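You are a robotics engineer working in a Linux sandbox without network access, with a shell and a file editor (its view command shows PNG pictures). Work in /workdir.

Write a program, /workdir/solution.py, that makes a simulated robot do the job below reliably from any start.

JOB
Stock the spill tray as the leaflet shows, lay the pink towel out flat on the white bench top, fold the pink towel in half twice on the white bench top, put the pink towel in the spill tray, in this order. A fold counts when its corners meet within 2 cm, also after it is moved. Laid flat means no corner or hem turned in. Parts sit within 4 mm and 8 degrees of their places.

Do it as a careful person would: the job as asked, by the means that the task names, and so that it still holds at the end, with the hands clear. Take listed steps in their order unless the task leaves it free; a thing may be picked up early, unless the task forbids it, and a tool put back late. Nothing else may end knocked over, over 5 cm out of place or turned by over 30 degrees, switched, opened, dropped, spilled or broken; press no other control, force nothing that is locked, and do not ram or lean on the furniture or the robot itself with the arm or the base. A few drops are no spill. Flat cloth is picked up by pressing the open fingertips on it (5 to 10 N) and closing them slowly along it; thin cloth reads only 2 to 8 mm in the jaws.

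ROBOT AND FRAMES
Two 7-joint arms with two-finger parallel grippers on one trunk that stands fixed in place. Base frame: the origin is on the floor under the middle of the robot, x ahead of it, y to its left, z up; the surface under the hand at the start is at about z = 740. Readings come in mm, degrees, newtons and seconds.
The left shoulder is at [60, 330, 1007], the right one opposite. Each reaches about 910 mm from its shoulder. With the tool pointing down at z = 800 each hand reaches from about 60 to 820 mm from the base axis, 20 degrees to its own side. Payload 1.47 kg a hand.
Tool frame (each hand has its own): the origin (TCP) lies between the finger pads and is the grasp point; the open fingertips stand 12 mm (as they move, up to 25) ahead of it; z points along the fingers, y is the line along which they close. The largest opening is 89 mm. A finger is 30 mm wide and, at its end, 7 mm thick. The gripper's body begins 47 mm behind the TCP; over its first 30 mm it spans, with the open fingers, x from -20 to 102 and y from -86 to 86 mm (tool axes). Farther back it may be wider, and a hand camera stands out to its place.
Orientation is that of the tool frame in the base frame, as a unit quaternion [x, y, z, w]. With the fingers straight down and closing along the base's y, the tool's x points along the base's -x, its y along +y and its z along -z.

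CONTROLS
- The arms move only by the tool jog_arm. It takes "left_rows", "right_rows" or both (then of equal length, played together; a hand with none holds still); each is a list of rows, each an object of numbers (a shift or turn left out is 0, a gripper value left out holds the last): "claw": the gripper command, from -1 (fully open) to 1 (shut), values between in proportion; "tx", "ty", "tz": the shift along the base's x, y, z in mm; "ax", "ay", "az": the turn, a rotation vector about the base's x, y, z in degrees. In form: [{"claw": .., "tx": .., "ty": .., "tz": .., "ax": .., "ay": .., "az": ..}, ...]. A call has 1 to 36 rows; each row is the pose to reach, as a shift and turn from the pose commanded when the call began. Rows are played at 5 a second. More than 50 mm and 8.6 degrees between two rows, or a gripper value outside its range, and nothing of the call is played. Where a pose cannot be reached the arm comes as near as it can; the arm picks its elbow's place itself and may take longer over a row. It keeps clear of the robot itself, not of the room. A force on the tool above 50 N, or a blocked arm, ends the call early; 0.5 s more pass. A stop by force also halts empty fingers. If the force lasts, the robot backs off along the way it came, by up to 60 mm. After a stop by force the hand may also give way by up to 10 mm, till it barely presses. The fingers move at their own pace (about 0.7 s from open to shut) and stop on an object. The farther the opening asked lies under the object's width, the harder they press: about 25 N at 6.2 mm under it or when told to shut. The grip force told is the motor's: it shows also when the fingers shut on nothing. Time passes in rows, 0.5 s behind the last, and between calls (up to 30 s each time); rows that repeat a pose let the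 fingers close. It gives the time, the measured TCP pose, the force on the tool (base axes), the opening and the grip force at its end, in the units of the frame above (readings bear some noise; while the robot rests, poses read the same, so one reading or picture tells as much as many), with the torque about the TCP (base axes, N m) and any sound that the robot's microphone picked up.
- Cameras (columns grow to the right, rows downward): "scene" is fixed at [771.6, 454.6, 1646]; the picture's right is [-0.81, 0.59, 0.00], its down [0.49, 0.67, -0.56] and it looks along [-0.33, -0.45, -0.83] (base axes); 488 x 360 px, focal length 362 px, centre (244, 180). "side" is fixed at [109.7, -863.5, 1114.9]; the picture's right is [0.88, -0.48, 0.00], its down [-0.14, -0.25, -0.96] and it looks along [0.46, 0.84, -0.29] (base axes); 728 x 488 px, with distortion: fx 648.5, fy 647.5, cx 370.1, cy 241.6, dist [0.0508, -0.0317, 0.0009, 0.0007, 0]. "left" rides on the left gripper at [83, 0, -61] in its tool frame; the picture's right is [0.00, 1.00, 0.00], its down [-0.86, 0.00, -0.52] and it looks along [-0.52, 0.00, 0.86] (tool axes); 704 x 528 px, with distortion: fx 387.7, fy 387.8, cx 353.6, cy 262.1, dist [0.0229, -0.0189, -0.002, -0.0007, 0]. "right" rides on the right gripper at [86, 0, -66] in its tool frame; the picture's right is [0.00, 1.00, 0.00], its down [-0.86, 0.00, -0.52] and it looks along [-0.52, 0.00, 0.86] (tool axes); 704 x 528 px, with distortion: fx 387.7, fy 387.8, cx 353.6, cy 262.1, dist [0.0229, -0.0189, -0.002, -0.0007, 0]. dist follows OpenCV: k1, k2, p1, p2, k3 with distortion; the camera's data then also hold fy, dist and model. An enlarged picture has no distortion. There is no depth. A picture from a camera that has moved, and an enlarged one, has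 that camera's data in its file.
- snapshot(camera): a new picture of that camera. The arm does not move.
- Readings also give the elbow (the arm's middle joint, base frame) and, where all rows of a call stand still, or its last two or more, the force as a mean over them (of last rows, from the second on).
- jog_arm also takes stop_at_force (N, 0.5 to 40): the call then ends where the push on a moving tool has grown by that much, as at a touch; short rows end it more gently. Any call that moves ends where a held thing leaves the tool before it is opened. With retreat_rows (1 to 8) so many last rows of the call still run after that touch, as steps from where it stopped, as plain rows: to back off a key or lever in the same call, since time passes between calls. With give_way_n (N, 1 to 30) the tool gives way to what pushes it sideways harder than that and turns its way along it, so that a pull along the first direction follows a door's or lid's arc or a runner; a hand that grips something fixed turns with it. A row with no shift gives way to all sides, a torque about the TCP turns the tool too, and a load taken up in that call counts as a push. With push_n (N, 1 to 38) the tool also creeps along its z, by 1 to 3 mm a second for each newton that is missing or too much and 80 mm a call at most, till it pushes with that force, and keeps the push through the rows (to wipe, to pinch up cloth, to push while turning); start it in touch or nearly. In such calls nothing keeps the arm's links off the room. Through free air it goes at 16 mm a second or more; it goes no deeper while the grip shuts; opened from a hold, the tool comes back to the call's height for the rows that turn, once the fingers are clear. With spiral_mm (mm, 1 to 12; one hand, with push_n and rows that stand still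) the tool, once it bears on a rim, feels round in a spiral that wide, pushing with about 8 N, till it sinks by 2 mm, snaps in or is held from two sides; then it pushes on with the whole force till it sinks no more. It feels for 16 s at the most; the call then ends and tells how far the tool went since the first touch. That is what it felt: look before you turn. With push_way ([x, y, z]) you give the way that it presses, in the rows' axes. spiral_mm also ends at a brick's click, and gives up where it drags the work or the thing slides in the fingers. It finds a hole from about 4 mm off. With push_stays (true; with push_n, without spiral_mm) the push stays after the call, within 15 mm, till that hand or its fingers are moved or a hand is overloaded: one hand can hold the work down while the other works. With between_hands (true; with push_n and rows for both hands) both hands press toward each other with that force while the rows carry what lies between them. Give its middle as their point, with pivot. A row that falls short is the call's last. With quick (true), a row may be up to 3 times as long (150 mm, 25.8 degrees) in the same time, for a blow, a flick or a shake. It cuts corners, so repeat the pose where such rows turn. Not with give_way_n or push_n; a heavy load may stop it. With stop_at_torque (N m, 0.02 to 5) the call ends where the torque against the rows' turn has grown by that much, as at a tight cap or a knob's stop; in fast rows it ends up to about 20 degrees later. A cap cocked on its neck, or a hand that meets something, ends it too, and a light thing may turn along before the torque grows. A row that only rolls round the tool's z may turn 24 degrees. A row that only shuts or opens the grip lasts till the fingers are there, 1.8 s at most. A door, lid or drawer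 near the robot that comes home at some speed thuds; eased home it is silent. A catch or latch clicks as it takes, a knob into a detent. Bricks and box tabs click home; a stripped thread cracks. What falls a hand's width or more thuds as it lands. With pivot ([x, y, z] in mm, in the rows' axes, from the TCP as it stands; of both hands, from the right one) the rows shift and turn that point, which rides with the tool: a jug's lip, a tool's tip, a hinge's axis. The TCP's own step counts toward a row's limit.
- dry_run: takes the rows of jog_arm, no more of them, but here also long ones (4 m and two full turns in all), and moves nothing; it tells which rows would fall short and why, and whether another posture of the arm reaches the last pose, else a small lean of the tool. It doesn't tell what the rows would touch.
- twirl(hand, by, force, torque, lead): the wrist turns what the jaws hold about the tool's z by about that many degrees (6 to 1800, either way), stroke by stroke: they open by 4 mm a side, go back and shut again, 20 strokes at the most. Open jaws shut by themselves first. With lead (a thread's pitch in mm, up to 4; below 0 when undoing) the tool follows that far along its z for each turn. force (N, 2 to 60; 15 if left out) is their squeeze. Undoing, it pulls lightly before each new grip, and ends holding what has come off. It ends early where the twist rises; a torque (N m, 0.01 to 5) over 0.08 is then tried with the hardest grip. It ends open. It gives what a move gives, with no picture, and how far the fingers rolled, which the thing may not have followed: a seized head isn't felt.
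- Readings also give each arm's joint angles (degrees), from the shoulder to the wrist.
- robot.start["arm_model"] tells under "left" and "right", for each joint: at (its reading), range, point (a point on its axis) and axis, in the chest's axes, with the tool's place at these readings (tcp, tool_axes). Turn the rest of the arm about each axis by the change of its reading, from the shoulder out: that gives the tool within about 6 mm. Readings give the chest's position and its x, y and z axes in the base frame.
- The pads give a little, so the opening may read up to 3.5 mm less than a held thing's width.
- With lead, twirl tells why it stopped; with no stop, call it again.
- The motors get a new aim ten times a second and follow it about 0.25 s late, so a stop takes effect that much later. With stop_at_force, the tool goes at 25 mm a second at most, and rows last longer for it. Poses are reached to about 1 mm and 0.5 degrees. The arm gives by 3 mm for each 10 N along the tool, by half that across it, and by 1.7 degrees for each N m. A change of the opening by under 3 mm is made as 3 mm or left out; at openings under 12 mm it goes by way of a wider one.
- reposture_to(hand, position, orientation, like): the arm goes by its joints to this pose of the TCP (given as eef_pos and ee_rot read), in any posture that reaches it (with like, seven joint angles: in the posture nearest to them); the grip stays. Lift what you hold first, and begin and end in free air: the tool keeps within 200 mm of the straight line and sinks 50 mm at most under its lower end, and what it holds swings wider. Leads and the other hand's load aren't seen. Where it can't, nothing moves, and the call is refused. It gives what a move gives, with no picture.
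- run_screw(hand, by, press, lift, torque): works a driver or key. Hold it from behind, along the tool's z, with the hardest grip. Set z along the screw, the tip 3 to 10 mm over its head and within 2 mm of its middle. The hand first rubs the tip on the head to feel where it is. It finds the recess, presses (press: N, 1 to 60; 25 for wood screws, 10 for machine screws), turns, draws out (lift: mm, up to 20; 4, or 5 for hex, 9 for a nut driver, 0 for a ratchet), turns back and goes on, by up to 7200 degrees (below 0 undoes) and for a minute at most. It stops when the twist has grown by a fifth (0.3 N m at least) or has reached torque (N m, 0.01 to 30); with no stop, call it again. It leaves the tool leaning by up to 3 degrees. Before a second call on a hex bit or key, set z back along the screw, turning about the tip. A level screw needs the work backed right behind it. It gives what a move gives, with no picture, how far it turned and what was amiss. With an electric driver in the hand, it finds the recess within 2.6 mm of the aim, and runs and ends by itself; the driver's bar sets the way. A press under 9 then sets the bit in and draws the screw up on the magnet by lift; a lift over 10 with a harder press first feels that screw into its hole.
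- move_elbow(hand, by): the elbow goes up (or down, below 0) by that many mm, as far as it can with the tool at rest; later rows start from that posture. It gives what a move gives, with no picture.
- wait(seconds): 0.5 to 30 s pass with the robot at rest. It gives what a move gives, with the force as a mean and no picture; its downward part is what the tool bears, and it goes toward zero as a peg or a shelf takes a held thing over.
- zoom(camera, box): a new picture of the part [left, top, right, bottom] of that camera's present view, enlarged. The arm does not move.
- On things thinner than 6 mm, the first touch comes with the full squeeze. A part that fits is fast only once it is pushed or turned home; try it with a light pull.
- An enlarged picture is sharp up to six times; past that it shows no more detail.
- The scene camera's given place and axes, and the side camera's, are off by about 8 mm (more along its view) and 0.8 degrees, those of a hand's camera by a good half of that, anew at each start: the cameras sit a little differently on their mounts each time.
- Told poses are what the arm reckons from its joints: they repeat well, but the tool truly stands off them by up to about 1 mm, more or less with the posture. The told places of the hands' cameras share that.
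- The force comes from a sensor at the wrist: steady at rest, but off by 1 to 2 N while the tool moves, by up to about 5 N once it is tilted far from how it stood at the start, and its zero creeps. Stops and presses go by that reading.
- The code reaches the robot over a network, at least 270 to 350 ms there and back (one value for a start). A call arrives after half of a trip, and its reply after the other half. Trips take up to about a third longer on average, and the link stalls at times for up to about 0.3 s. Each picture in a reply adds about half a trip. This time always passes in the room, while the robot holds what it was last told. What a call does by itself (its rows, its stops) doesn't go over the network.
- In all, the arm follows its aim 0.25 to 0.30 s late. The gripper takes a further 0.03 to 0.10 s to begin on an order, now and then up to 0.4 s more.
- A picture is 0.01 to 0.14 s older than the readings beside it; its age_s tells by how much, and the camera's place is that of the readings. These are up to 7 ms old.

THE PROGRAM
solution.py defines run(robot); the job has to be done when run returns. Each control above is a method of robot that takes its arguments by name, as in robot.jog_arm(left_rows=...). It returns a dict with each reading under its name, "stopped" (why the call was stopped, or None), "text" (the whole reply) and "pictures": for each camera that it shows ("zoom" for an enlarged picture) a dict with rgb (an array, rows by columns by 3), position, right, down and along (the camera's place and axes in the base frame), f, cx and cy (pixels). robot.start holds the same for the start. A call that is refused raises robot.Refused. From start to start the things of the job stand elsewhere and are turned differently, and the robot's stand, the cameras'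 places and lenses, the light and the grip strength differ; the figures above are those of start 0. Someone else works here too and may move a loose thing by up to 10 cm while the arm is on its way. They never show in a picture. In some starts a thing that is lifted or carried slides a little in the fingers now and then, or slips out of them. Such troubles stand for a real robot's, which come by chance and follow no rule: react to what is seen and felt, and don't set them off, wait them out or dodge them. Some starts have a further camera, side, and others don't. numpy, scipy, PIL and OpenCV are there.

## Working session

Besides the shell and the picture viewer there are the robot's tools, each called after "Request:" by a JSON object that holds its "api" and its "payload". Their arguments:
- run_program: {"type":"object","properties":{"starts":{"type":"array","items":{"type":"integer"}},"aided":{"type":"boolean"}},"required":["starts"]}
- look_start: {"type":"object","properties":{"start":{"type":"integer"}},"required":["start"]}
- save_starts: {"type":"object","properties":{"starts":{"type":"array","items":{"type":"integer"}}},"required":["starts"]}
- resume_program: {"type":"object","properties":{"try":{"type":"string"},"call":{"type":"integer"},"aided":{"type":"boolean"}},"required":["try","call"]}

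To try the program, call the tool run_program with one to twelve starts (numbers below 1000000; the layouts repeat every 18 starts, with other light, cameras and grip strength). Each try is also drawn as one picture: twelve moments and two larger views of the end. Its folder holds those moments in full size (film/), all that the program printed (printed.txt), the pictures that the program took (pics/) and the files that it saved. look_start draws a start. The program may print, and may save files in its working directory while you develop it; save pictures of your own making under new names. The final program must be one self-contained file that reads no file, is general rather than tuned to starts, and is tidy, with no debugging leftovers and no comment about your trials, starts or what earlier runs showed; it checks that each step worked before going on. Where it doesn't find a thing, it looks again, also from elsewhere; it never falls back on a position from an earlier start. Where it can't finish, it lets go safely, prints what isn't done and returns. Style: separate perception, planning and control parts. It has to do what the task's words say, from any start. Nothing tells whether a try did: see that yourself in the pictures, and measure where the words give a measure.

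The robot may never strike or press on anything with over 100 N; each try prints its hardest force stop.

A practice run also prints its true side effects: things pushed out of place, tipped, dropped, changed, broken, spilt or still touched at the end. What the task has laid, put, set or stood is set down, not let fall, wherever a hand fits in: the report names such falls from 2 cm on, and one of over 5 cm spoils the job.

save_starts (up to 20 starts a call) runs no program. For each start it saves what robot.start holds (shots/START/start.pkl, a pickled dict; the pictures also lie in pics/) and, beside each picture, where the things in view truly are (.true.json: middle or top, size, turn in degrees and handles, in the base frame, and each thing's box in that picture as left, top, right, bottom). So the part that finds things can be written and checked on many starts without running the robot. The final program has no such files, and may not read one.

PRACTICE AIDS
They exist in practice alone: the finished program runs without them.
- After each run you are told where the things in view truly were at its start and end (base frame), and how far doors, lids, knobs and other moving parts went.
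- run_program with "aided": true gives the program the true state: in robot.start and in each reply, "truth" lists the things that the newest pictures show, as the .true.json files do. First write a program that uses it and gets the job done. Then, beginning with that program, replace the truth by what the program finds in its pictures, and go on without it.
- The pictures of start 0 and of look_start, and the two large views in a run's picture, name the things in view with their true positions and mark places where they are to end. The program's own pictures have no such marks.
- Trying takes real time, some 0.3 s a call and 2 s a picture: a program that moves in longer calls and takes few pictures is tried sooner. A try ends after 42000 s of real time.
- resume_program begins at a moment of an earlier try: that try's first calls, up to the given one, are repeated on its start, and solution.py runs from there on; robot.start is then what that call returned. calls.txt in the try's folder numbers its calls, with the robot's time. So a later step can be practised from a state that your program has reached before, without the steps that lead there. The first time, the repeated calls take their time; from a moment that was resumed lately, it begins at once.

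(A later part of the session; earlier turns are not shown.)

```bash
cd /workdir && cat src/a_geometry.py src/b_things.py src/e_cloth.py
```

```text
"""Stock the spill tray, spread the pink towel, fold it twice and put it in the tray.

Parts: geometry, perception, planning, control, and the job that ties them together.
Units are mm, degrees and newtons, in the robot's base frame.
"""
import itertools
from dataclasses import dataclass, field, replace

import cv2
import numpy as np
from scipy import ndimage
from scipy.optimize import least_squares
from scipy.spatial import ConvexHull, cKDTree
from scipy.spatial.transform import Rotation

# ======================================================================================
# Geometry
# ======================================================================================

BENCH_Z = 740.0
HANDS = ("left", "right")
SIDE = {"left": 1.0, "right": -1.0}
OTHER = {"left": "right", "right": "left"}
FINGERS_DOWN = np.diag([-1.0, 1.0, -1.0])
UP = np.array([0.0, 0.0, 1.0])


class Trouble(Exception):
    """A step could not be done."""


def heading(degrees):
    return np.array([np.cos(np.radians(degrees)), np.sin(np.radians(degrees))])


def bearing(vector):
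    return float(np.degrees(np.arctan2(vector[1], vector[0])))


def wrap(angle, period=360.0):
    return (angle + period / 2) % period - period / 2


def norm(vector):
    return float(np.linalg.norm(vector))


def unit(vector):
    return np.asarray(vector, float) / max(norm(vector), 1e-9)


def across(vector):
    return np.array([-vector[1], vector[0]])


def turn2(degrees):
    c, s = heading(degrees)
    return np.array([[c, -s], [s, c]])


def turn3(rotvec_degrees):
    return Rotation.from_rotvec(np.radians(rotvec_degrees)).as_matrix()


def turn_onto(first, second):
    """The smallest turn that takes one direction onto another."""
    axis = np.cross(first, second)
    return turn3(unit(axis) * np.degrees(np.arctan2(norm(axis), first @ second)))


def at_height(xy, z):
    """Plane points, one or many, raised to the height z."""
    xy = np.asarray(xy, float)[..., :2]
    return np.concatenate([xy, np.broadcast_to(np.asarray(z, float)[..., None], xy.shape[:-1] + (1,))], -1)


def rectangle(size, centre=(0.0, 0.0)):
    return np.array([[-1, -1], [1, -1], [1, 1], [-1, 1]]) * np.asarray(size, float) / 2 + centre


def circle(diameter, centre=(0.0, 0.0), count=32):
    return heading(np.arange(count) * 360.0 / count).T * diameter / 2 + centre


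def outside_by(polygon, points):
    """Signed distance of plane points from a convex, anticlockwise polygon (below 0 inside)."""
    points = np.atleast_2d(points)[:, :2]
    edges = np.roll(polygon, -1, 0) - polygon
    offsets = points[:, None] - polygon[None]
    share = np.clip((offsets * edges).sum(-1) / np.maximum((edges ** 2).sum(-1), 1e-9), 0, 1)
    distance = np.linalg.norm(offsets - share[..., None] * edges, axis=-1).min(1)
    inside = (edges[:, 0] * offsets[..., 1] - edges[:, 1] * offsets[..., 0] >= 0).all(1)
    return np.where(inside, -distance, distance)


@dataclass(frozen=True)
class Place:
    """Where a thing stands on the bench."""
    xy: np.ndarray
    yaw: float = 0.0

    def to_base(self, local):
        local = np.asarray(local, float)
        return np.concatenate([local[..., :2] @ turn2(self.yaw).T + self.xy, local[..., 2:]], -1)

    def to_local(self, points):
        points = np.asarray(points, float)
        return np.concatenate([(points[..., :2] - self.xy) @ turn2(self.yaw), points[..., 2:]], -1)


class Rigid:
    """Something with a place, pos, and its own axes, the columns of axes."""

    def to_base(self, local):
        return np.asarray(local, float) @ self.axes.T + self.pos

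    def to_local(self, points):
        return (np.asarray(points, float) - self.pos) @ self.axes

    def relative(self, frame):
        return Frame(self.to_local(frame.pos), self.axes.T @ frame.axes)

    def carrying(self, frame):
        return Frame(self.to_base(frame.pos), self.axes @ frame.axes)


@dataclass(frozen=True)
class Frame(Rigid):
    """An item's pose, in the base frame or a hand's: pos is its foot, and its z runs to its top."""
    pos: np.ndarray
    axes: np.ndarray

    @property
    def is_upright(self):
        return self.axes[2, 2] > 0.9

    @property
    def yaw(self):
        return bearing(self.axes[:, 0 if self.is_upright else 2])


@dataclass(frozen=True)
class Pose(Rigid):
    """A hand's pose.

    yaw is the way its camera faces, counted without wrapping as the wrist winds up; lean is
    the level direction that the fingers are swung toward, its length being the angle.
    """
    pos: np.ndarray
    yaw: float
    lean: np.ndarray = field(default_factory=lambda: np.zeros(2))

    @property
    def axes(self):
        return turn3([self.lean[1], -self.lean[0], 0.0]) @ turn3(self.yaw * UP) @ FINGERS_DOWN

    @staticmethod
    def from_axes(pos, axes, near_yaw):
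        fingers = axes[:, 2]
        lean = unit(fingers[:2]) * np.degrees(np.arctan2(norm(fingers[:2]), -fingers[2]))
        yaw = bearing(-(turn3([-lean[1], lean[0], 0.0]) @ axes)[:, 0])
        return Pose(np.array(pos, float), near_yaw + wrap(yaw - near_yaw), lean)

    def shifted(self, shift):
        return replace(self, pos=self.pos + np.append(shift, [0.0] * (3 - len(shift))))

    def at_z(self, z):
        return replace(self, pos=at_height(self.pos, z))

    def toward(self, other, share):
        return Pose(self.pos + share * (other.pos - self.pos), self.yaw + share * (other.yaw - self.yaw),
                    self.lean + share * (other.lean - self.lean))


def turn_between(first, second):
    return float(np.hypot(second.yaw - first.yaw, norm(second.lean - first.lean)))


class View:
    """A picture with its camera's model. white is how that camera sees white, and mount is its error:
    a turn and a shift in its own axes."""

    def __init__(self, picture, white, mount=None, hand_pose=None, opening=None):
        self.rgb = np.ascontiguousarray(picture["rgb"], np.uint8)
        self.white, self.hand_pose, self.opening = white, hand_pose, opening
        self.told_axes = Rotation.from_matrix(
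            np.array([picture["right"], picture["down"], picture["along"]], float).T).as_matrix()
        self.told_position = np.array(picture["position"], float)
        self.matrix = np.array([[picture["f"], 0, picture["cx"] - 0.5],
                                [0, picture.get("fy", picture["f"]), picture["cy"] - 0.5], [0, 0, 1.0]])
        self.distortion = np.array(picture.get("dist", np.zeros(5)), float)
        self.set_mount(np.zeros(6) if mount is None else mount)

    def set_mount(self, mount):
        self.mount = np.array(mount, float)
        self.axes = self.told_axes @ turn3(mount[:3])
        self.position = self.told_position + self.told_axes @ mount[3:]

    def project(self, points):
        """Pixels of base points; points behind or far beside the camera land far outside the picture."""
        local = (np.asarray(points, float) - self.position) @ self.axes
        depth = np.maximum(local[..., 2], 1e-3)
        x, y = np.clip(local[..., 0] / depth, -20, 20), np.clip(local[..., 1] / depth, -20, 20)
        k1, k2, p1, p2, k3 = self.distortion
        r2 = np.minimum(x * x + y * y, 2.0)
        radial = 1 + r2 * (k1 + r2 * (k2 + r2 * k3))
        u = x * radial + 2 * p1 * x * y + p2 * (r2 + 2 * x * x)
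        v = y * radial + 2 * p2 * x * y + p1 * (r2 + 2 * y * y)
        return np.stack([u, v], -1) * np.diag(self.matrix)[:2] + self.matrix[:2, 2]

    def rays(self, pixels):
        pixels = np.asarray(pixels, float)
        flat = cv2.undistortPoints(pixels.reshape(-1, 1, 2), self.matrix, self.distortion).reshape(pixels.shape)
        return at_height(flat, 1.0) @ self.axes.T

    def on_level(self, pixels, z):
        """Where the rays through these pixels meet the height z."""
        rays = self.rays(pixels)
        return self.position + rays * ((z - self.position[2]) / np.minimum(rays[..., 2:], -1e-6))

    def shows(self, pixels, margin=2.0):
        rows, columns = self.rgb.shape[:2]
        return ((pixels[..., 0] >= margin) & (pixels[..., 0] <= columns - 1 - margin)
                & (pixels[..., 1] >= margin) & (pixels[..., 1] <= rows - 1 - margin))

    def pixel_size(self, point):
        """Millimetres that one pixel covers at this point."""
        return float((np.asarray(point) - self.position) @ self.axes[:, 2]) / self.matrix[0, 0]


def sample(image, pixels):
    """Image values between pixels, for an array of pixel places of shape (a, b, 2)."""
    return cv2.remap(image, pixels.astype(np.float32), None, cv2.INTER_LINEAR, borderMode=cv2.BORDER_CONSTANT)


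# ======================================================================================
# The things of the job
# ======================================================================================

@dataclass(frozen=True)
class Tint:
    hue: float
    spread: float
    least_saturation: float


YELLOW = Tint(46, 9, 0.42)
PINK = Tint(345, 13, 0.19)


@dataclass(frozen=True)
class Item:
    """A part of the kit: a cylinder (one size) or a box (two), and its pocket along the tray's rack.

    Its mark tells its top end: a height, and the HSV channel that is lower there than at the mirrored height.
    """
    name: str
    tint: Tint
    size: tuple
    height: float
    pocket_x: float
    grip_height: float
    mark: tuple
    tinted_size: tuple
    tinted_from: float = 0.0

    @property
    def is_round(self):
        return len(self.size) == 1

    @property
    def radius(self):
        return self.size[0] / 2 if self.is_round else norm(self.size) / 2


def cross_section(size, centre=(0.0, 0.0)):
    return circle(size[0], centre) if len(size) == 1 else rectangle(size, centre)


# In the order of the leaflet's steps.
KIT = (
    Item("disinfectant bottle", Tint(3, 8, 0.45), (40,), 112, -96.0, 70, (104, 2), (24,), 96),
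    Item("absorbent shaker", Tint(127, 27, 0.22), (48,), 90, -41.0, 64, (83, 2), (48.6,)),
    Item("glove pack", Tint(275, 28, 0.22), (28, 46), 85, 8.5, 62, (64, 1), (28, 46)),
    Item("waste bag roll", Tint(23, 9, 0.42), (32,), 95, 51.0, 66, (66, 1), (32,)),
    Item("wipe pack", Tint(220, 14, 0.33), (36, 36), 75, 97.0, 58, (55, 1), (36, 36)),
)

NECK = 12.0

TOWEL_LONG, TOWEL_SHORT, TOWEL_LAYER = 376.0, 276.0, 6.0

TRAY_SIZE = (250.0, 270.0)
TRAY_TOP = BENCH_Z + 32.0
TRAY_FLOOR = BENCH_Z + 4.0
POCKET_Y = 98.5
POCKET_PLAY = 3.0
WELL_CENTRE = (0.0, -34.5)
WELL_SIZE = (240.0, 191.0)


def pocket_outline(item):
    return cross_section([side + POCKET_PLAY for side in item.size], (item.pocket_x, POCKET_Y))


LEAFLET_FOOT = (420.0, 193.0)
LEAFLET_BOARD = 300.0
LEAFLET_SLOPE = 62.0
LEAFLET_PICTURES = [(along, up) for along in (-152.0, -51.0, 50.0, 151.0) for up in (55.0, 186.0)]


def on_leaflet(spots):
    """Points of the leaflet's board, given along it and up it, in the leaflet's own frame."""
    spots = np.asarray(spots, float)
    run, rise = heading(LEAFLET_SLOPE)
    return np.stack([spots[:, 0], spots[:, 1] * run - LEAFLET_FOOT[1] / 2, BENCH_Z + spots[:, 1] * rise], -1)


def leaflet_solid():
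    board = on_leaflet(rectangle((LEAFLET_FOOT[0], LEAFLET_BOARD), (0, LEAFLET_BOARD / 2)))
    return np.vstack([board, at_height(rectangle(LEAFLET_FOOT), BENCH_Z)])


def prism(outline, low, high):
    return np.vstack([at_height(outline, low), at_height(outline, high)])


def item_body(item):
    """The corners of an item below its neck, in its own frame."""
    return prism(cross_section(item.size), 0.0, item.tinted_from - NECK if item.tinted_from else item.height)


def item_solid(item, tinted=False):
    """The corners of an item, or of its coloured part, in its own frame."""
    coloured = prism(cross_section(item.tinted_size), item.tinted_from, item.height)
    return coloured if tinted or not item.tinted_from else np.vstack([item_body(item), coloured])


def item_middle(item, frame):
    return frame.to_base(item.height / 2 * UP)


def resting(item, xy, axes, level=BENCH_Z):
    """The item turned to these axes, with its middle over xy and its lowest point at that level."""
    lowest = (item_solid(item) @ axes[2]).min()
    return Frame(at_height(xy - item.height / 2 * axes[:2, 2], level - lowest), axes)


def tray_solid(tray, grow=0.0):
    return tray.to_base(prism(rectangle(np.add(TRAY_SIZE, 2 * grow)), BENCH_Z, TRAY_TOP))


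def tray_parts(tray):
    """The tray's rack and walls as convex solids."""
    width, depth = TRAY_SIZE
    rack = depth / 2 - WELL_CENTRE[1] - WELL_SIZE[1] / 2
    sides = [rectangle((width, rack), (0, (depth - rack) / 2)), rectangle((width, 5), (0, 2.5 - depth / 2)),
             rectangle((5, depth), (width / 2 - 2.5, 0)), rectangle((5, depth), (2.5 - width / 2, 0))]
    return [tray.to_base(prism(side, BENCH_Z, TRAY_TOP)) for side in sides]


def fingertip_lead(opening):
    """How far the fingertips stand ahead of the TCP; they advance as the fingers close."""
    return float(np.interp(opening, [0, 20, 40, 60, 75, 89], [25, 24.7, 23, 19.8, 16.3, 12]))


def finger_solids(opening):
    """The pads and knuckles of both fingers, as convex solids in the tool frame."""
    half, lead = opening / 2, fingertip_lead(opening)
    parts = [((-15, 15), (half, half + 7), (lead - 62, lead)), ((-8, 8), (half + 7, half + 15), (lead - 62, lead - 7)),
             ((-17, 17), (half + 3, half + 36), (-80, lead - 43)), ((-17, 17), (0, 86), (-85, -62))]
    return [np.array(list(itertools.product(*part)), float) * [1, side, 1] for part in parts for side in (-1, 1)]



# ======================================================================================
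# Perception: the towel
# ======================================================================================

OUTLINE_STEP = 2.0
# Size and allowed misfit of the towel when flat, folded once and folded twice.
TOWEL_SHAPES = (((TOWEL_LONG, TOWEL_SHORT), (11.0, 16.0, 15.0)),
                ((TOWEL_LONG + 3, TOWEL_SHORT / 2 + 3), (18.0, 14.0, 26.0)),
                ((TOWEL_LONG / 2 + 4, TOWEL_SHORT / 2 + 4), (34.0, 18.0, 26.0)))


@dataclass(frozen=True)
class Tip:
    """A spot where the towel's outline juts out; doubt grows as it looks less like one of its own corners."""
    xy: np.ndarray
    inward: np.ndarray
    doubt: float


@dataclass(frozen=True)
class Cloth:
    """The towel's outline from above, evenly spaced and anticlockwise; seen is False where it may go on unseen."""
    outline: np.ndarray
    seen: np.ndarray

    @property
    def is_whole(self):
        return self.seen.mean() > 0.985

    @property
    def middle(self):
        return middle_of(self.outline)

    @property
    def cover(self):
        return area_of(self.outline) / (TOWEL_LONG * TOWEL_SHORT)

    def tips(self):
        def angles(length):
            before, after = (np.roll(self.outline, int(side * length / OUTLINE_STEP), 0) - self.outline
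                             for side in (1, -1))
            ways = [np.degrees(np.arctan2(leg[:, 1], leg[:, 0])) for leg in (before, after)]
            return (ways[0] - ways[1]) % 360, ways[1]

        (near, _), (middle, onward), (far, _) = angles(10), angles(28), angles(70)
        peaks = (middle < 140) & (middle == ndimage.minimum_filter1d(middle, 25, mode="wrap")) & self.seen
        doubts = np.maximum(near - 100, 0) / 10 + np.abs(middle - 88) / 20 + np.abs(far - 88) / 30
        return [Tip(self.outline[k], heading(onward[k] + middle[k] / 2), float(doubts[k]))
                for k in np.flatnonzero(peaks)]

    def corners(self):
        """Its four outermost points, anticlockwise, the first two being the ends of a long side."""
        box = cv2.boxPoints(cv2.minAreaRect(self.outline.astype(np.float32)))
        along = unit(max(box[1] - box[0], box[2] - box[1], key=norm))
        return self.outline[np.argmax(self.outline @ (rectangle((2, 2)) @ [along, across(along)]).T, 0)]

    def misfit(self, size):
        """By how much it differs from a rectangle of this size: in its sides, its straightness and its diagonals."""
        corners = self.corners()
        sides = np.linalg.norm(np.roll(corners, -1, 0) - corners, axis=1)
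        return (np.abs(sides - np.tile(size, 2)).max(), np.abs(outside_by(corners, self.outline)).max(),
                abs(norm(corners[0] - corners[2]) - norm(corners[1] - corners[3])))

    def has_folds(self, count):
        """Whether it has the shape of the towel lying flat, or folded in half so many times."""
        size, slack = TOWEL_SHAPES[count]
        if count == 0 and (self.cover < 0.96 or sum(tip.doubt < 3.6 for tip in self.tips()) < 4):
            return False
        return bool(np.all(np.less(self.misfit(size), slack)))

    def side_facing(self, way):
        """The corners, beginning with the ends of the side that faces that way."""
        turns = [np.roll(self.corners(), -k, 0) for k in range(4)]
        return max(turns, key=lambda corners: unit(corners[0] + corners[1] - corners[2] - corners[3]) @ way)

    def edge_near(self, xy, outward):
        """The point of the outline that lies on the line through xy in that direction."""
        offsets = self.outline - xy
        near = (np.abs(offsets @ across(outward)) < 12) & (np.abs(offsets @ outward) < 45)
        return xy + outward * (np.median(offsets[near] @ outward) if near.any() else 0.0)

    def midway(self, xy, way, half):
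        """The point half way between the two edges that lie about so far from xy, that way and the other."""
        return (self.edge_near(xy + half * way, way) + self.edge_near(xy - half * way, -way)) / 2

    def shift_from(self, earlier, around, most=14):
        """How far the outline around a spot lies from an earlier one; None if it is not the same there."""
        points = self.outline[self.seen & (np.linalg.norm(self.outline - around, axis=1) < 110)]
        if len(points) < 25:
            return None
        shifts = LevelMap((-most - 2,) * 2, (most + 3,) * 2, 1.0).points.reshape(-1, 2)
        misses = np.minimum(cKDTree(earlier.outline).query(points[None] - shifts[:, None])[0], 10).mean(1)
        best = np.argmin(misses + 0.02 * np.linalg.norm(shifts, axis=1))
        return shifts[best] if misses[best] < 5.5 and norm(shifts[best]) < most else None


def towel_mask(view):
    mask = cv2.morphologyEx(tint_mask(view, PINK).astype(np.uint8), cv2.MORPH_OPEN, np.ones((2, 2)))
    return cv2.morphologyEx(mask, cv2.MORPH_CLOSE, np.ones((3, 3)))


def spot_cloth(view, thickness=TOWEL_LAYER, level=BENCH_Z):
    """The towel in a picture, or None. Its outline is the foot of its near edges and the top of its far ones."""
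    contours = cv2.findContours(towel_mask(view), cv2.RETR_EXTERNAL, cv2.CHAIN_APPROX_NONE)[0]
    if not contours:
        return None
    pixels = max(contours, key=cv2.contourArea)[:, 0].astype(float)
    feet, tops = (view.on_level(pixels, level + z)[:, :2] for z in (TOWEL_LAYER / 2, thickness - TOWEL_LAYER / 2))
    if not 50 ** 2 < area_of(feet) < 1000 ** 2:
        return None
    onward = ndimage.gaussian_filter1d(feet, 4, axis=0, order=1, mode="wrap")
    points = np.where(((across(onward.T).T * (feet - view.position[:2])).sum(1) < 0)[:, None], tops, feet)
    points = ndimage.gaussian_filter1d(points, 1, axis=0, mode="wrap")
    lengths = np.cumsum(np.linalg.norm(points - np.roll(points, 1, 0), axis=1))
    x, y, seen = (np.interp(np.arange(0, lengths[-1], OUTLINE_STEP), lengths, values, period=lengths[-1])
                  for values in (*points.T, clear_pixels(view, pixels, 2)))
    return Cloth(np.stack([x, y], 1), seen > 0.99)
```

```bash
cd /workdir && cat src/m_control.py src/p_bench.py src/q_stock.py
```

```text
# ======================================================================================
# Control
# ======================================================================================

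FULL_OPENING = 89.0
ROWS_PER_SECOND = 5.0
ROWS_PER_CALL = 36
TURN_PER_ROW = 8.0
TURN_PER_CALL = 140.0
FELL_SHORT = "the arm fell short"


def claw_for(opening):
    return float(np.clip(1 - 2 * opening / FULL_OPENING, -1, 1))


class Rig:
    """The robot's arms, grippers and cameras, in terms of poses and views."""

    def __init__(self, robot):
        self.robot = robot
        self.reading = robot.start
        self.mounts = {hand: np.zeros(6) for hand in HANDS}
        self.whites = {}

    def call(self, control, **arguments):
        reply = getattr(self.robot, control)(**arguments)
        if "left_eef_pos" in reply:
            self.reading = reply
        return reply

    def pose(self, hand):
        pos = np.array(self.reading[f"{hand}_eef_pos"], float)
        axes = Rotation.from_quat(self.reading[f"{hand}_ee_rot"]).as_matrix()
        forearm = bearing(pos - self.reading[f"{hand}_elbow"])
        wound = forearm + SIDE[hand] * (self.reading[f"{hand}_joint angles"][6] + 180.0)
        return Pose.from_axes(pos, axes, wound)

    def opening(self, hand):
        return self.reading[f"{hand}_opening"]

    def force(self, hand):
        return np.array(self.reading.get(f"{hand}_mean force", self.reading[f"{hand}_ft_force"]), float)

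    def look(self, camera):
        picture = self.call("snapshot", camera=camera)["pictures"][camera]
        white = self.whites.setdefault(camera, white_of(picture["rgb"]))
        if camera in HANDS:
            return View(picture, white, self.mounts[camera], self.pose(camera), self.opening(camera))
        return View(picture, white)

    @staticmethod
    def row(start, pose, opening=None):
        turn = np.degrees(Rotation.from_matrix(pose.axes @ start.axes.T).as_rotvec())
        row = dict(zip(("tx", "ty", "tz", "ax", "ay", "az"), map(float, np.append(pose.pos - start.pos, turn))))
        if opening is not None:
            row["claw"] = claw_for(opening)
        return row

    def follow(self, paths, speed=220.0, openings=None, **options):
        """Take one or both hands through their waypoints, in step. Returns why it stopped early, or None."""
        openings = openings or {}
        last = {hand: self.pose(hand) for hand in paths}
        steps = []
        for waypoints in zip(*paths.values()):
            goal = dict(zip(paths, waypoints))
            count = max(rows_between(last[hand], goal[hand], speed) for hand in paths)
            steps += [{h: last[h].toward(goal[h], (k + 1) / count) for h in paths} for k in range(count)]
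            last = goal
        while steps:
            start = {hand: self.pose(hand) for hand in paths}
            count = 1
            while count < min(len(steps), ROWS_PER_CALL) and all(
                    turn_between(start[h], steps[count][h]) < TURN_PER_CALL for h in paths):
                count += 1
            rows = {f"{h}_rows": [self.row(start[h], step[h], openings.get(h)) for step in steps[:count]]
                    for h in paths}
            stopped = self.call("jog_arm", **rows, **options)["stopped"]
            if stopped:
                return stopped
            if not all(self.is_at(hand, steps[count - 1][hand], 12.0) for hand in paths):
                return FELL_SHORT
            steps = steps[count:]
        return None

    def move(self, hand, *waypoints, opening=None, **options):
        return self.follow({hand: waypoints}, openings={hand: opening}, **options)

    def play(self, paths, openings, repeat=1):
        """Go through poses that lie close together, each with its own opening and for so many rows."""
        self.call("jog_arm", **{f"{hand}_rows": [self.row(self.pose(hand), pose, opening)
                                                 for pose, opening in zip(poses, openings) for _ in range(repeat)]
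                                for hand, poses in paths.items()})

    def settle(self, hand, pose, tolerance=0.4):
        """Go the last little way to a pose."""
        for _ in range(2):
            if norm(self.pose(hand).pos - pose.pos) > tolerance:
                self.move(hand, pose, pose)

    def is_at(self, hand, pose, tolerance=6.0):
        now = self.pose(hand)
        return norm(now.pos - pose.pos) < tolerance and turn_between(now, pose) < 4

    def grip(self, openings):
        self.call("jog_arm", **{f"{hand}_rows": [{"claw": claw_for(opening)}] * 2 for hand, opening in openings.items()})

    def open_slowly(self, hands, opening):
        self.call("jog_arm", **{f"{hand}_rows": [{"claw": claw_for(step)} for step in np.linspace(
            min(self.opening(hand) + 10, opening), opening, 5)] for hand in hands})

    def press(self, hands, openings, push, drifts=None):
        """Keep these hands pushing along their fingers while they go through the openings.
        A hand's drift is its level shift for each millimetre that it has opened."""
        def row(hand, opening):
            shift = max(opening - self.opening(hand), 0.0) * drifts[hand] if drifts else np.zeros(2)
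            return {"claw": claw_for(opening), "tx": float(shift[0]), "ty": float(shift[1])}

        self.call("jog_arm", push_n=push, **{f"{hand}_rows": [row(hand, step) for step in openings] for hand in hands})

    def reposture(self, hand, pose, elbow_out=False):
        """Go by the joints, into the posture with the elbow up and the forearm untwisted; or with the elbow a little
        to the side, from where the arm can stretch across the bench without the shoulder coming to its stop."""
        outward = bearing(pose.pos - SHOULDER[hand])
        like = np.array([-SIDE[hand] * outward, -15, 0, 110, 0, 85, SIDE[hand] * (pose.yaw - outward) - 180])
        if elbow_out:
            like += [-75, 35, 80, 0, -20, 0, 15]
        try:
            self.call("reposture_to", hand=hand, position=[float(v) for v in pose.pos], like=[float(v) for v in like],
                      orientation=[float(v) for v in Rotation.from_matrix(pose.axes).as_quat()])
        except self.robot.Refused:
            self.move(hand, pose)


def rows_between(first, second, speed):
    turns = Rotation.from_matrix([first.toward(second, share).axes for share in np.linspace(0, 1, 13)])
    fastest = 12 * np.degrees((turns[1:] * turns[:-1].inv()).magnitude().max())
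    return int(np.ceil(max(norm(second.pos - first.pos) * ROWS_PER_SECOND / speed, fastest / TURN_PER_ROW, 1.0)))


# ======================================================================================
# The job: getting about and looking round
# ======================================================================================

def parking(hand):
    return Pose(np.array([340.0, 480.0 * SIDE[hand], HIGH_Z]), 200.0 * SIDE[hand])


class Worker:
    """Joins the rig and what is known of the bench."""

    def __init__(self, robot):
        self.rig = Rig(robot)
        self.world = World()

    def go(self, hand, goal, opening=None, load=None, but=()):
        """Take a hand to a pose, clear of all that is known. Returns why it stopped early, or None."""
        self.park(OTHER[hand])
        if load is None and self.rig.pose(hand).pos[2] > HIGH_Z - 10:
            self.swing_over(hand, goal)
        for last_try in (False, True):
            waypoints = route(hand, self.rig.pose(hand), goal, self.world, max(opening or 0.0, self.rig.opening(hand)),
                              load, but)
            stopped = self.rig.move(hand, *waypoints, opening=opening, speed=220.0 if load is None else 110.0)
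            if stopped != FELL_SHORT or last_try:
                return stopped
            self.swing_over(hand, goal)

    def swing_over(self, hand, goal, elbow_out=False):
        """Come to high above a pose, in the arm's easiest posture."""
        self.rise(hand)
        self.rig.reposture(hand, drawn_in(hand, goal.at_z(max(HIGH_Z, goal.pos[2]))), elbow_out)

    def rise(self, hand):
        pose = self.rig.pose(hand)
        if pose.pos[2] < HIGH_Z - 10:
            self.rig.move(hand, drawn_in(hand, pose.at_z(min(pose.pos[2] + 100, HIGH_Z))),
                          drawn_in(hand, pose.at_z(HIGH_Z)))

    def park(self, hand):
        if not self.rig.is_at(hand, parking(hand)):
            self.rise(hand)
            self.rig.reposture(hand, parking(hand))

    def look_from_above(self, hand, pose):
        self.park(OTHER[hand])
        self.rise(hand)
        if self.rig.is_at(hand, parking(hand)) or self.rig.move(hand, pose, opening=FULL_OPENING):
            self.rig.reposture(hand, pose)
        if self.rig.opening(hand) < FULL_OPENING - 5:
            self.rig.grip({hand: FULL_OPENING})
        return self.rig.look(hand)

    def find_tray(self):
        """The tray's rough place, seen from above; the scene camera tells where to look first."""
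        hint = self.world.tray or spot_tray(self.rig.look("scene"))
        spots = ([hint.xy] if hint else []) + [np.array([480.0, y]) for y in (-300.0, -30.0, -560.0)]
        for _ in range(7):
            xy = spots.pop(0) if spots else np.array([480.0, -300.0])
            middle = at_height(xy, TRAY_TOP)
            view = self.look_from_above("right", viewing("right", middle, 430, middle_yaw("right", middle), slant=25))
            tray = spot_tray(view)
            if tray is not None and norm(tray.xy - xy) < 50:
                return fit_tray([view], tray, hiding=replace(self.world, tray=tray).stocked_solids())[0]
            if tray is not None:
                spots.insert(0, tray.xy)
        raise Trouble("the tray was not found")

    def calibrate_right(self):
        """See the tray from all round with the right hand, which gives its place and the camera's mount."""
        for _ in range(3):
            tray = self.find_tray()
            middle = at_height(tray.xy, TRAY_TOP)
            views = [self.look_from_above("right", viewing("right", middle, height,
                                                           middle_yaw("right", middle) + turn, aside, slant))
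                     for turn, height, aside, slant in ((-125, 420, 110, 20), (-45, 350, -90, 18),
                                                        (45, 430, -120, 24), (125, 350, 90, 18))]
            places = [place for place in (spot_tray(view, tray) for view in views) if place is not None]
            if len(places) < 3:
                continue
            rough = Place(np.median([p.xy for p in places], 0),
                          tray.yaw + np.median([wrap(p.yaw - tray.yaw) for p in places]))
            tray, mount, share = fit_tray(views, rough, free_mount=True)
            if share > 0.5:
                self.world.tray, self.rig.mounts["right"] = tray, mount
                return views
        raise Trouble("the tray could not be measured")

    def calibrate_left(self):
        """The left camera's mount, from the tray's known place."""
        middle = at_height(self.world.tray.xy, TRAY_TOP)
        views = [self.look_from_above("left", aiming("left", middle + shift, middle, twist, slant))
                 for shift, twist, slant in (([-30, 260, 330], 22, 20), ([-90, 170, 290], -22, 20))]
        rough = spot_tray(views[-1], self.world.tray)
        if rough is not None and norm(rough.xy - self.world.tray.xy) < 22:
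            _, mount, share = fit_tray(views, self.world.tray, place_doubt=0.0, free_mount=True)
            if share > 0.45:
                self.rig.mounts["left"] = mount
                return views
        return None

    def survey(self):
        """Calibrate the hand cameras and find everything on the bench."""
        for hand in HANDS:
            self.park(hand)
        for _ in range(3):
            views = self.calibrate_right()
            more = self.calibrate_left()
            if more:
                break
        else:
            raise Trouble("the left camera could not be calibrated")
        views += more + self.sweep("left") + [self.rig.look("scene")]
        self.world.leaflet = spot_leaflet(views, self.world.tray)
        self.world.front_x = spot_front_edge(views[:-1], self.world.tray)
        if self.world.leaflet is None or self.world.front_x is None:
            raise Trouble("the leaflet or the bench's edge was not found")
        self.note_things(views)

    def sweep(self, hand):
        """Pictures of a hand's half of the bench."""
        views = []
        for y in (170.0, 460.0):
            pos = np.array([540.0, SIDE[hand] * y, 1130.0])
            views.append(self.look_from_above(hand, drawn_in(hand, Pose(pos, SIDE[hand] * 270.0))))
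        return views

    def note_things(self, views, items=KIT, fallen=False):
        """Take the towel and these items to be where most of the pictures agree that they are."""
        world = self.world
        cloths = [cloth for cloth in map(spot_cloth, views) if cloth is not None and cloth.is_whole]
        if cloths:
            world.towel = hull_of(cloths[0].outline)
        for item in items:
            votes = [(score ** 3 * (1.0 if view.hand_pose else 0.5), index, frame) for index, view in enumerate(views)
                     for score, frame in spot_item(view, item, world.levels_at, fallen)[:3] if score > 0.55]
            support = [weight + sum({i: w for w, i, f in reversed(votes) if norm(f.pos - frame.pos) < 40}.values())
                       for weight, _, frame in votes]
            if votes:
                world.loose[item] = votes[int(np.argmax(support))][2]


# ======================================================================================
# The job: stocking the tray
# ======================================================================================

PECKS = 2.3 * np.array([(0, 0), (1, 0), (-1, 0), (0, 1), (0, -1), (1, 1), (-1, -1), (1, -1), (-1, 1), (2, 0), (-2, 0)])


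class Stocker:
    def __init__(self, worker):
        self.worker, self.rig, self.world = worker, worker.rig, worker.world

    def stock(self, item):
        """Seat an item in its pocket; if it cannot be taken for that as it is, first set it where it can."""
        for _ in range(14):
            if item in self.world.stocked:
                return
            if item not in self.world.loose:
                self.search(item)
            direct = grasps(self.world, "right", item, self.world.loose[item], for_pocket=True)
            if not direct:
                if not self.shift(item):
                    self.make_room(item)
                continue
            grasp = self.take(item, direct[0], True)
            if grasp is not None:
                self.seat(item, grasp)
        raise Trouble(f"the {item.name} is not in its pocket")

    def shift(self, item):
        """Have either hand set the item down in a better place. False if neither can get at it."""
        options = [grasp for hand in HANDS for grasp in grasps(self.world, hand, item, self.world.loose[item])]
        grasp = self.take(item, min(options, key=lambda option: option.cost), False) if options else None
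        if grasp is not None:
            self.relay(item, grasp)
        return bool(options)

    def make_room(self, item):
        """Set aside a neighbour of an item that no hand can get at; failing that, have it looked for again."""
        loose = self.world.loose
        distances = {other: norm(frame.pos - loose[item].pos) for other, frame in loose.items() if other != item}
        if not any(self.shift(other) for other in sorted(distances, key=distances.get) if distances[other] < 170):
            del loose[item]

    def search(self, item):
        for hand in sorted(HANDS, key=lambda h: self.rig.is_at(h, parking(h))):
            self.worker.note_things(self.worker.sweep(hand) + [self.rig.look("scene")], [item], fallen=True)
            if item in self.world.loose:
                return
        raise Trouble(f"the {item.name} was not found")

    def measure(self, hand, item):
        """Look at an item from where the hand is and note it as stocked, loose or lost. Returns a loose one's pose."""
        view = self.rig.look(hand)
        self.world.loose.pop(item, None)
        self.follow_others(view)
        if is_seated(view, item, self.world.pocket(item)):
            self.world.stocked.append(item)
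            return None
        for score, frame in spot_item(view, item, self.world.levels_at, fallen=True)[:3]:
            share = score - 0.05
            if frame.is_upright:
                frame, share = fit_top(view, item, frame)
            if score > 0.55 and share > 0.5:
                self.world.loose[item] = frame
                return frame
        return None

    def follow_others(self, view):
        """Note where loose items that the picture shows clearly have been moved to."""
        for item, before in self.world.loose.items():
            for score, frame in spot_item(view, item, self.world.levels_at, fallen=True)[:1]:
                if score > 0.8 and 12 < norm(item_middle(item, frame) - item_middle(item, before)) < 130:
                    self.world.loose[item] = frame

    def take(self, item, grasp, for_pocket):
        """Look, close in and grip. Returns the grasp as made, or None if the item was not as expected."""
        hand, expected = grasp.hand, self.world.loose[item]
        self.worker.go(hand, grasp.backed_off(LOOK_BACK), FULL_OPENING)
        frame = self.measure(hand, item)
        if frame is None or norm(frame.pos - expected.pos) > 20:
            return None
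        options = [option for option in grasps(self.world, hand, item, frame, for_pocket)
                   if turn_between(option.pose, grasp.pose) < 25]
        if not options:
            return None
        grasp = min(options, key=lambda option: turn_between(option.pose, grasp.pose))
        self.rig.move(hand, grasp.backed_off(LOOK_BACK), grasp.backed_off(item.height - item.grip_height + 36.0))
        again = self.measure(hand, item)
        if again is not None and norm(item_middle(item, again) - item_middle(item, frame)) < 7:
            if not self.rig.move(hand, grasp.pose, opening=grasp.opening, stop_at_force=7):
                self.rig.settle(hand, grasp.pose)
                self.rig.grip({hand: grasp.width + 6})
                self.rig.grip({hand: grasp.width - 7})
                if self.holds(grasp):
                    return grasp
            self.rig.grip({hand: grasp.opening})
        self.rig.move(hand, grasp.backed_off(LOOK_BACK))
        return None

    def holds(self, grasp):
        return abs(self.rig.opening(grasp.hand) - grasp.width + 0.5) < 3.5

    def carry(self, item, grasp, goal):
        """Take the held item to a pose. If it is lost on the way, rise and look for it."""
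        self.worker.go(grasp.hand, goal, load=grasp.held.to_base(item_solid(item)), but=[item])
        return self.still_holds(item, grasp)

    def still_holds(self, item, grasp):
        if self.holds(grasp):
            return True
        pose = self.rig.pose(grasp.hand)
        self.rig.move(grasp.hand, drawn_in(grasp.hand, pose.shifted(60 * UP)), opening=grasp.opening)
        self.worker.look_from_above(grasp.hand, viewing(grasp.hand, at_height(pose.pos, BENCH_Z), 400, pose.yaw))
        self.measure(grasp.hand, item)
        return False

    def as_held(self, item, grasp):
        """The grasp as it now is, seen by the hand's camera."""
        return replace(grasp, pose=self.rig.pose(grasp.hand),
                       held=spot_in_hand(self.rig.look(grasp.hand), item, grasp.held))

    def relay(self, item, grasp):
        """Set the held item down where the right hand can take it better."""
        hand = grasp.hand
        goal = next(relay_poses(self.world, item, grasp), grasp.pose)
        if not self.carry(item, grasp, goal.shifted(50 * UP)):
            return
        self.rig.move(hand, goal.shifted(-12 * UP), stop_at_force=3, speed=25)
        if self.still_holds(item, grasp):
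            self.rig.grip({hand: grasp.opening})
            grasp = replace(grasp, pose=self.rig.pose(hand))
            frame = grasp.pose.carrying(grasp.held)
            self.world.loose[item] = resting(item, item_middle(item, frame)[:2], frame.axes)
            self.rig.move(hand, grasp.backed_off(LOOK_BACK))

    def check_tray(self, item, grasp):
        """Refine the tray's place from a picture past the held item. False if the tray is no longer there."""
        view = self.rig.look("right")
        hiding = self.world.stocked_solids() + [view.hand_pose.carrying(grasp.held).to_base(item_solid(item))]
        tray = refine_tray(view, self.world.tray, hiding)
        self.world.tray = tray or self.world.tray
        return tray is not None

    def bring_to_pocket(self, item, grasp):
        """Bring the held item over its pocket, along the rack's free part. Returns the grasp as it then is, or None."""
        over = pocket_pose(self.world, item).shifted((TRAY_TOP - TRAY_FLOOR + 50) * UP)
        if not self.carry(item, grasp, over.shifted(35 * heading(self.world.tray.yaw))):
            return None
        if not self.check_tray(item, grasp):
            self.relay(item, replace(grasp, pose=self.rig.pose("right")))
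            self.world.tray = self.worker.find_tray()
            return None
        self.rig.move("right", pocket_pose(self.world, item).at_z(over.pos[2]), speed=60)
        return self.as_held(item, grasp) if self.still_holds(item, grasp) else None

    def seat(self, item, grasp):
        """Put the held item in its pocket and look at it there; if it will not go in, set it down again."""
        now = self.bring_to_pocket(item, grasp)
        if now is None:
            return
        swung = now.held.axes[:, 2] @ grasp.held.axes[:, 2] < 0.999
        if swung or not self.insert(item, grasp):
            if self.still_holds(item, now):
                self.relay(item, replace(now, pose=self.rig.pose("right")))
            return
        self.rig.grip({"right": grasp.width + 16})
        self.rig.move("right", self.rig.pose("right").at_z(TRAY_FLOOR + item.grip_height + LOOK_BACK + 15))
        self.rig.grip({"right": FULL_OPENING})
        self.measure("right", item)

    def insert(self, item, grasp):
        """Lower the item till it bears; while that is on the pocket's rim, lift it and try beside. False if in vain."""
        seated = pocket_pose(self.world, item)
        over = z = self.rig.pose("right").pos[2]
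        for offset in PECKS:
            goal = seated.shifted(turn2(self.world.tray.yaw) @ offset)
            self.rig.move("right", self.rig.pose("right").at_z(z), goal.at_z(z), goal.at_z(z), speed=40)
            self.rig.move("right", goal.shifted(-6 * UP), stop_at_force=4, speed=25)
            pose = self.rig.pose("right")
            if not self.holds(grasp):
                return True
            if pose.pos[2] < goal.pos[2] + 12 or pose.carrying(self.as_held(item, grasp).held).pos[2] < TRAY_FLOOR + 14:
                return True
            z = pose.pos[2] + 6
        self.rig.move("right", self.rig.pose("right").at_z(over))
        return False
```

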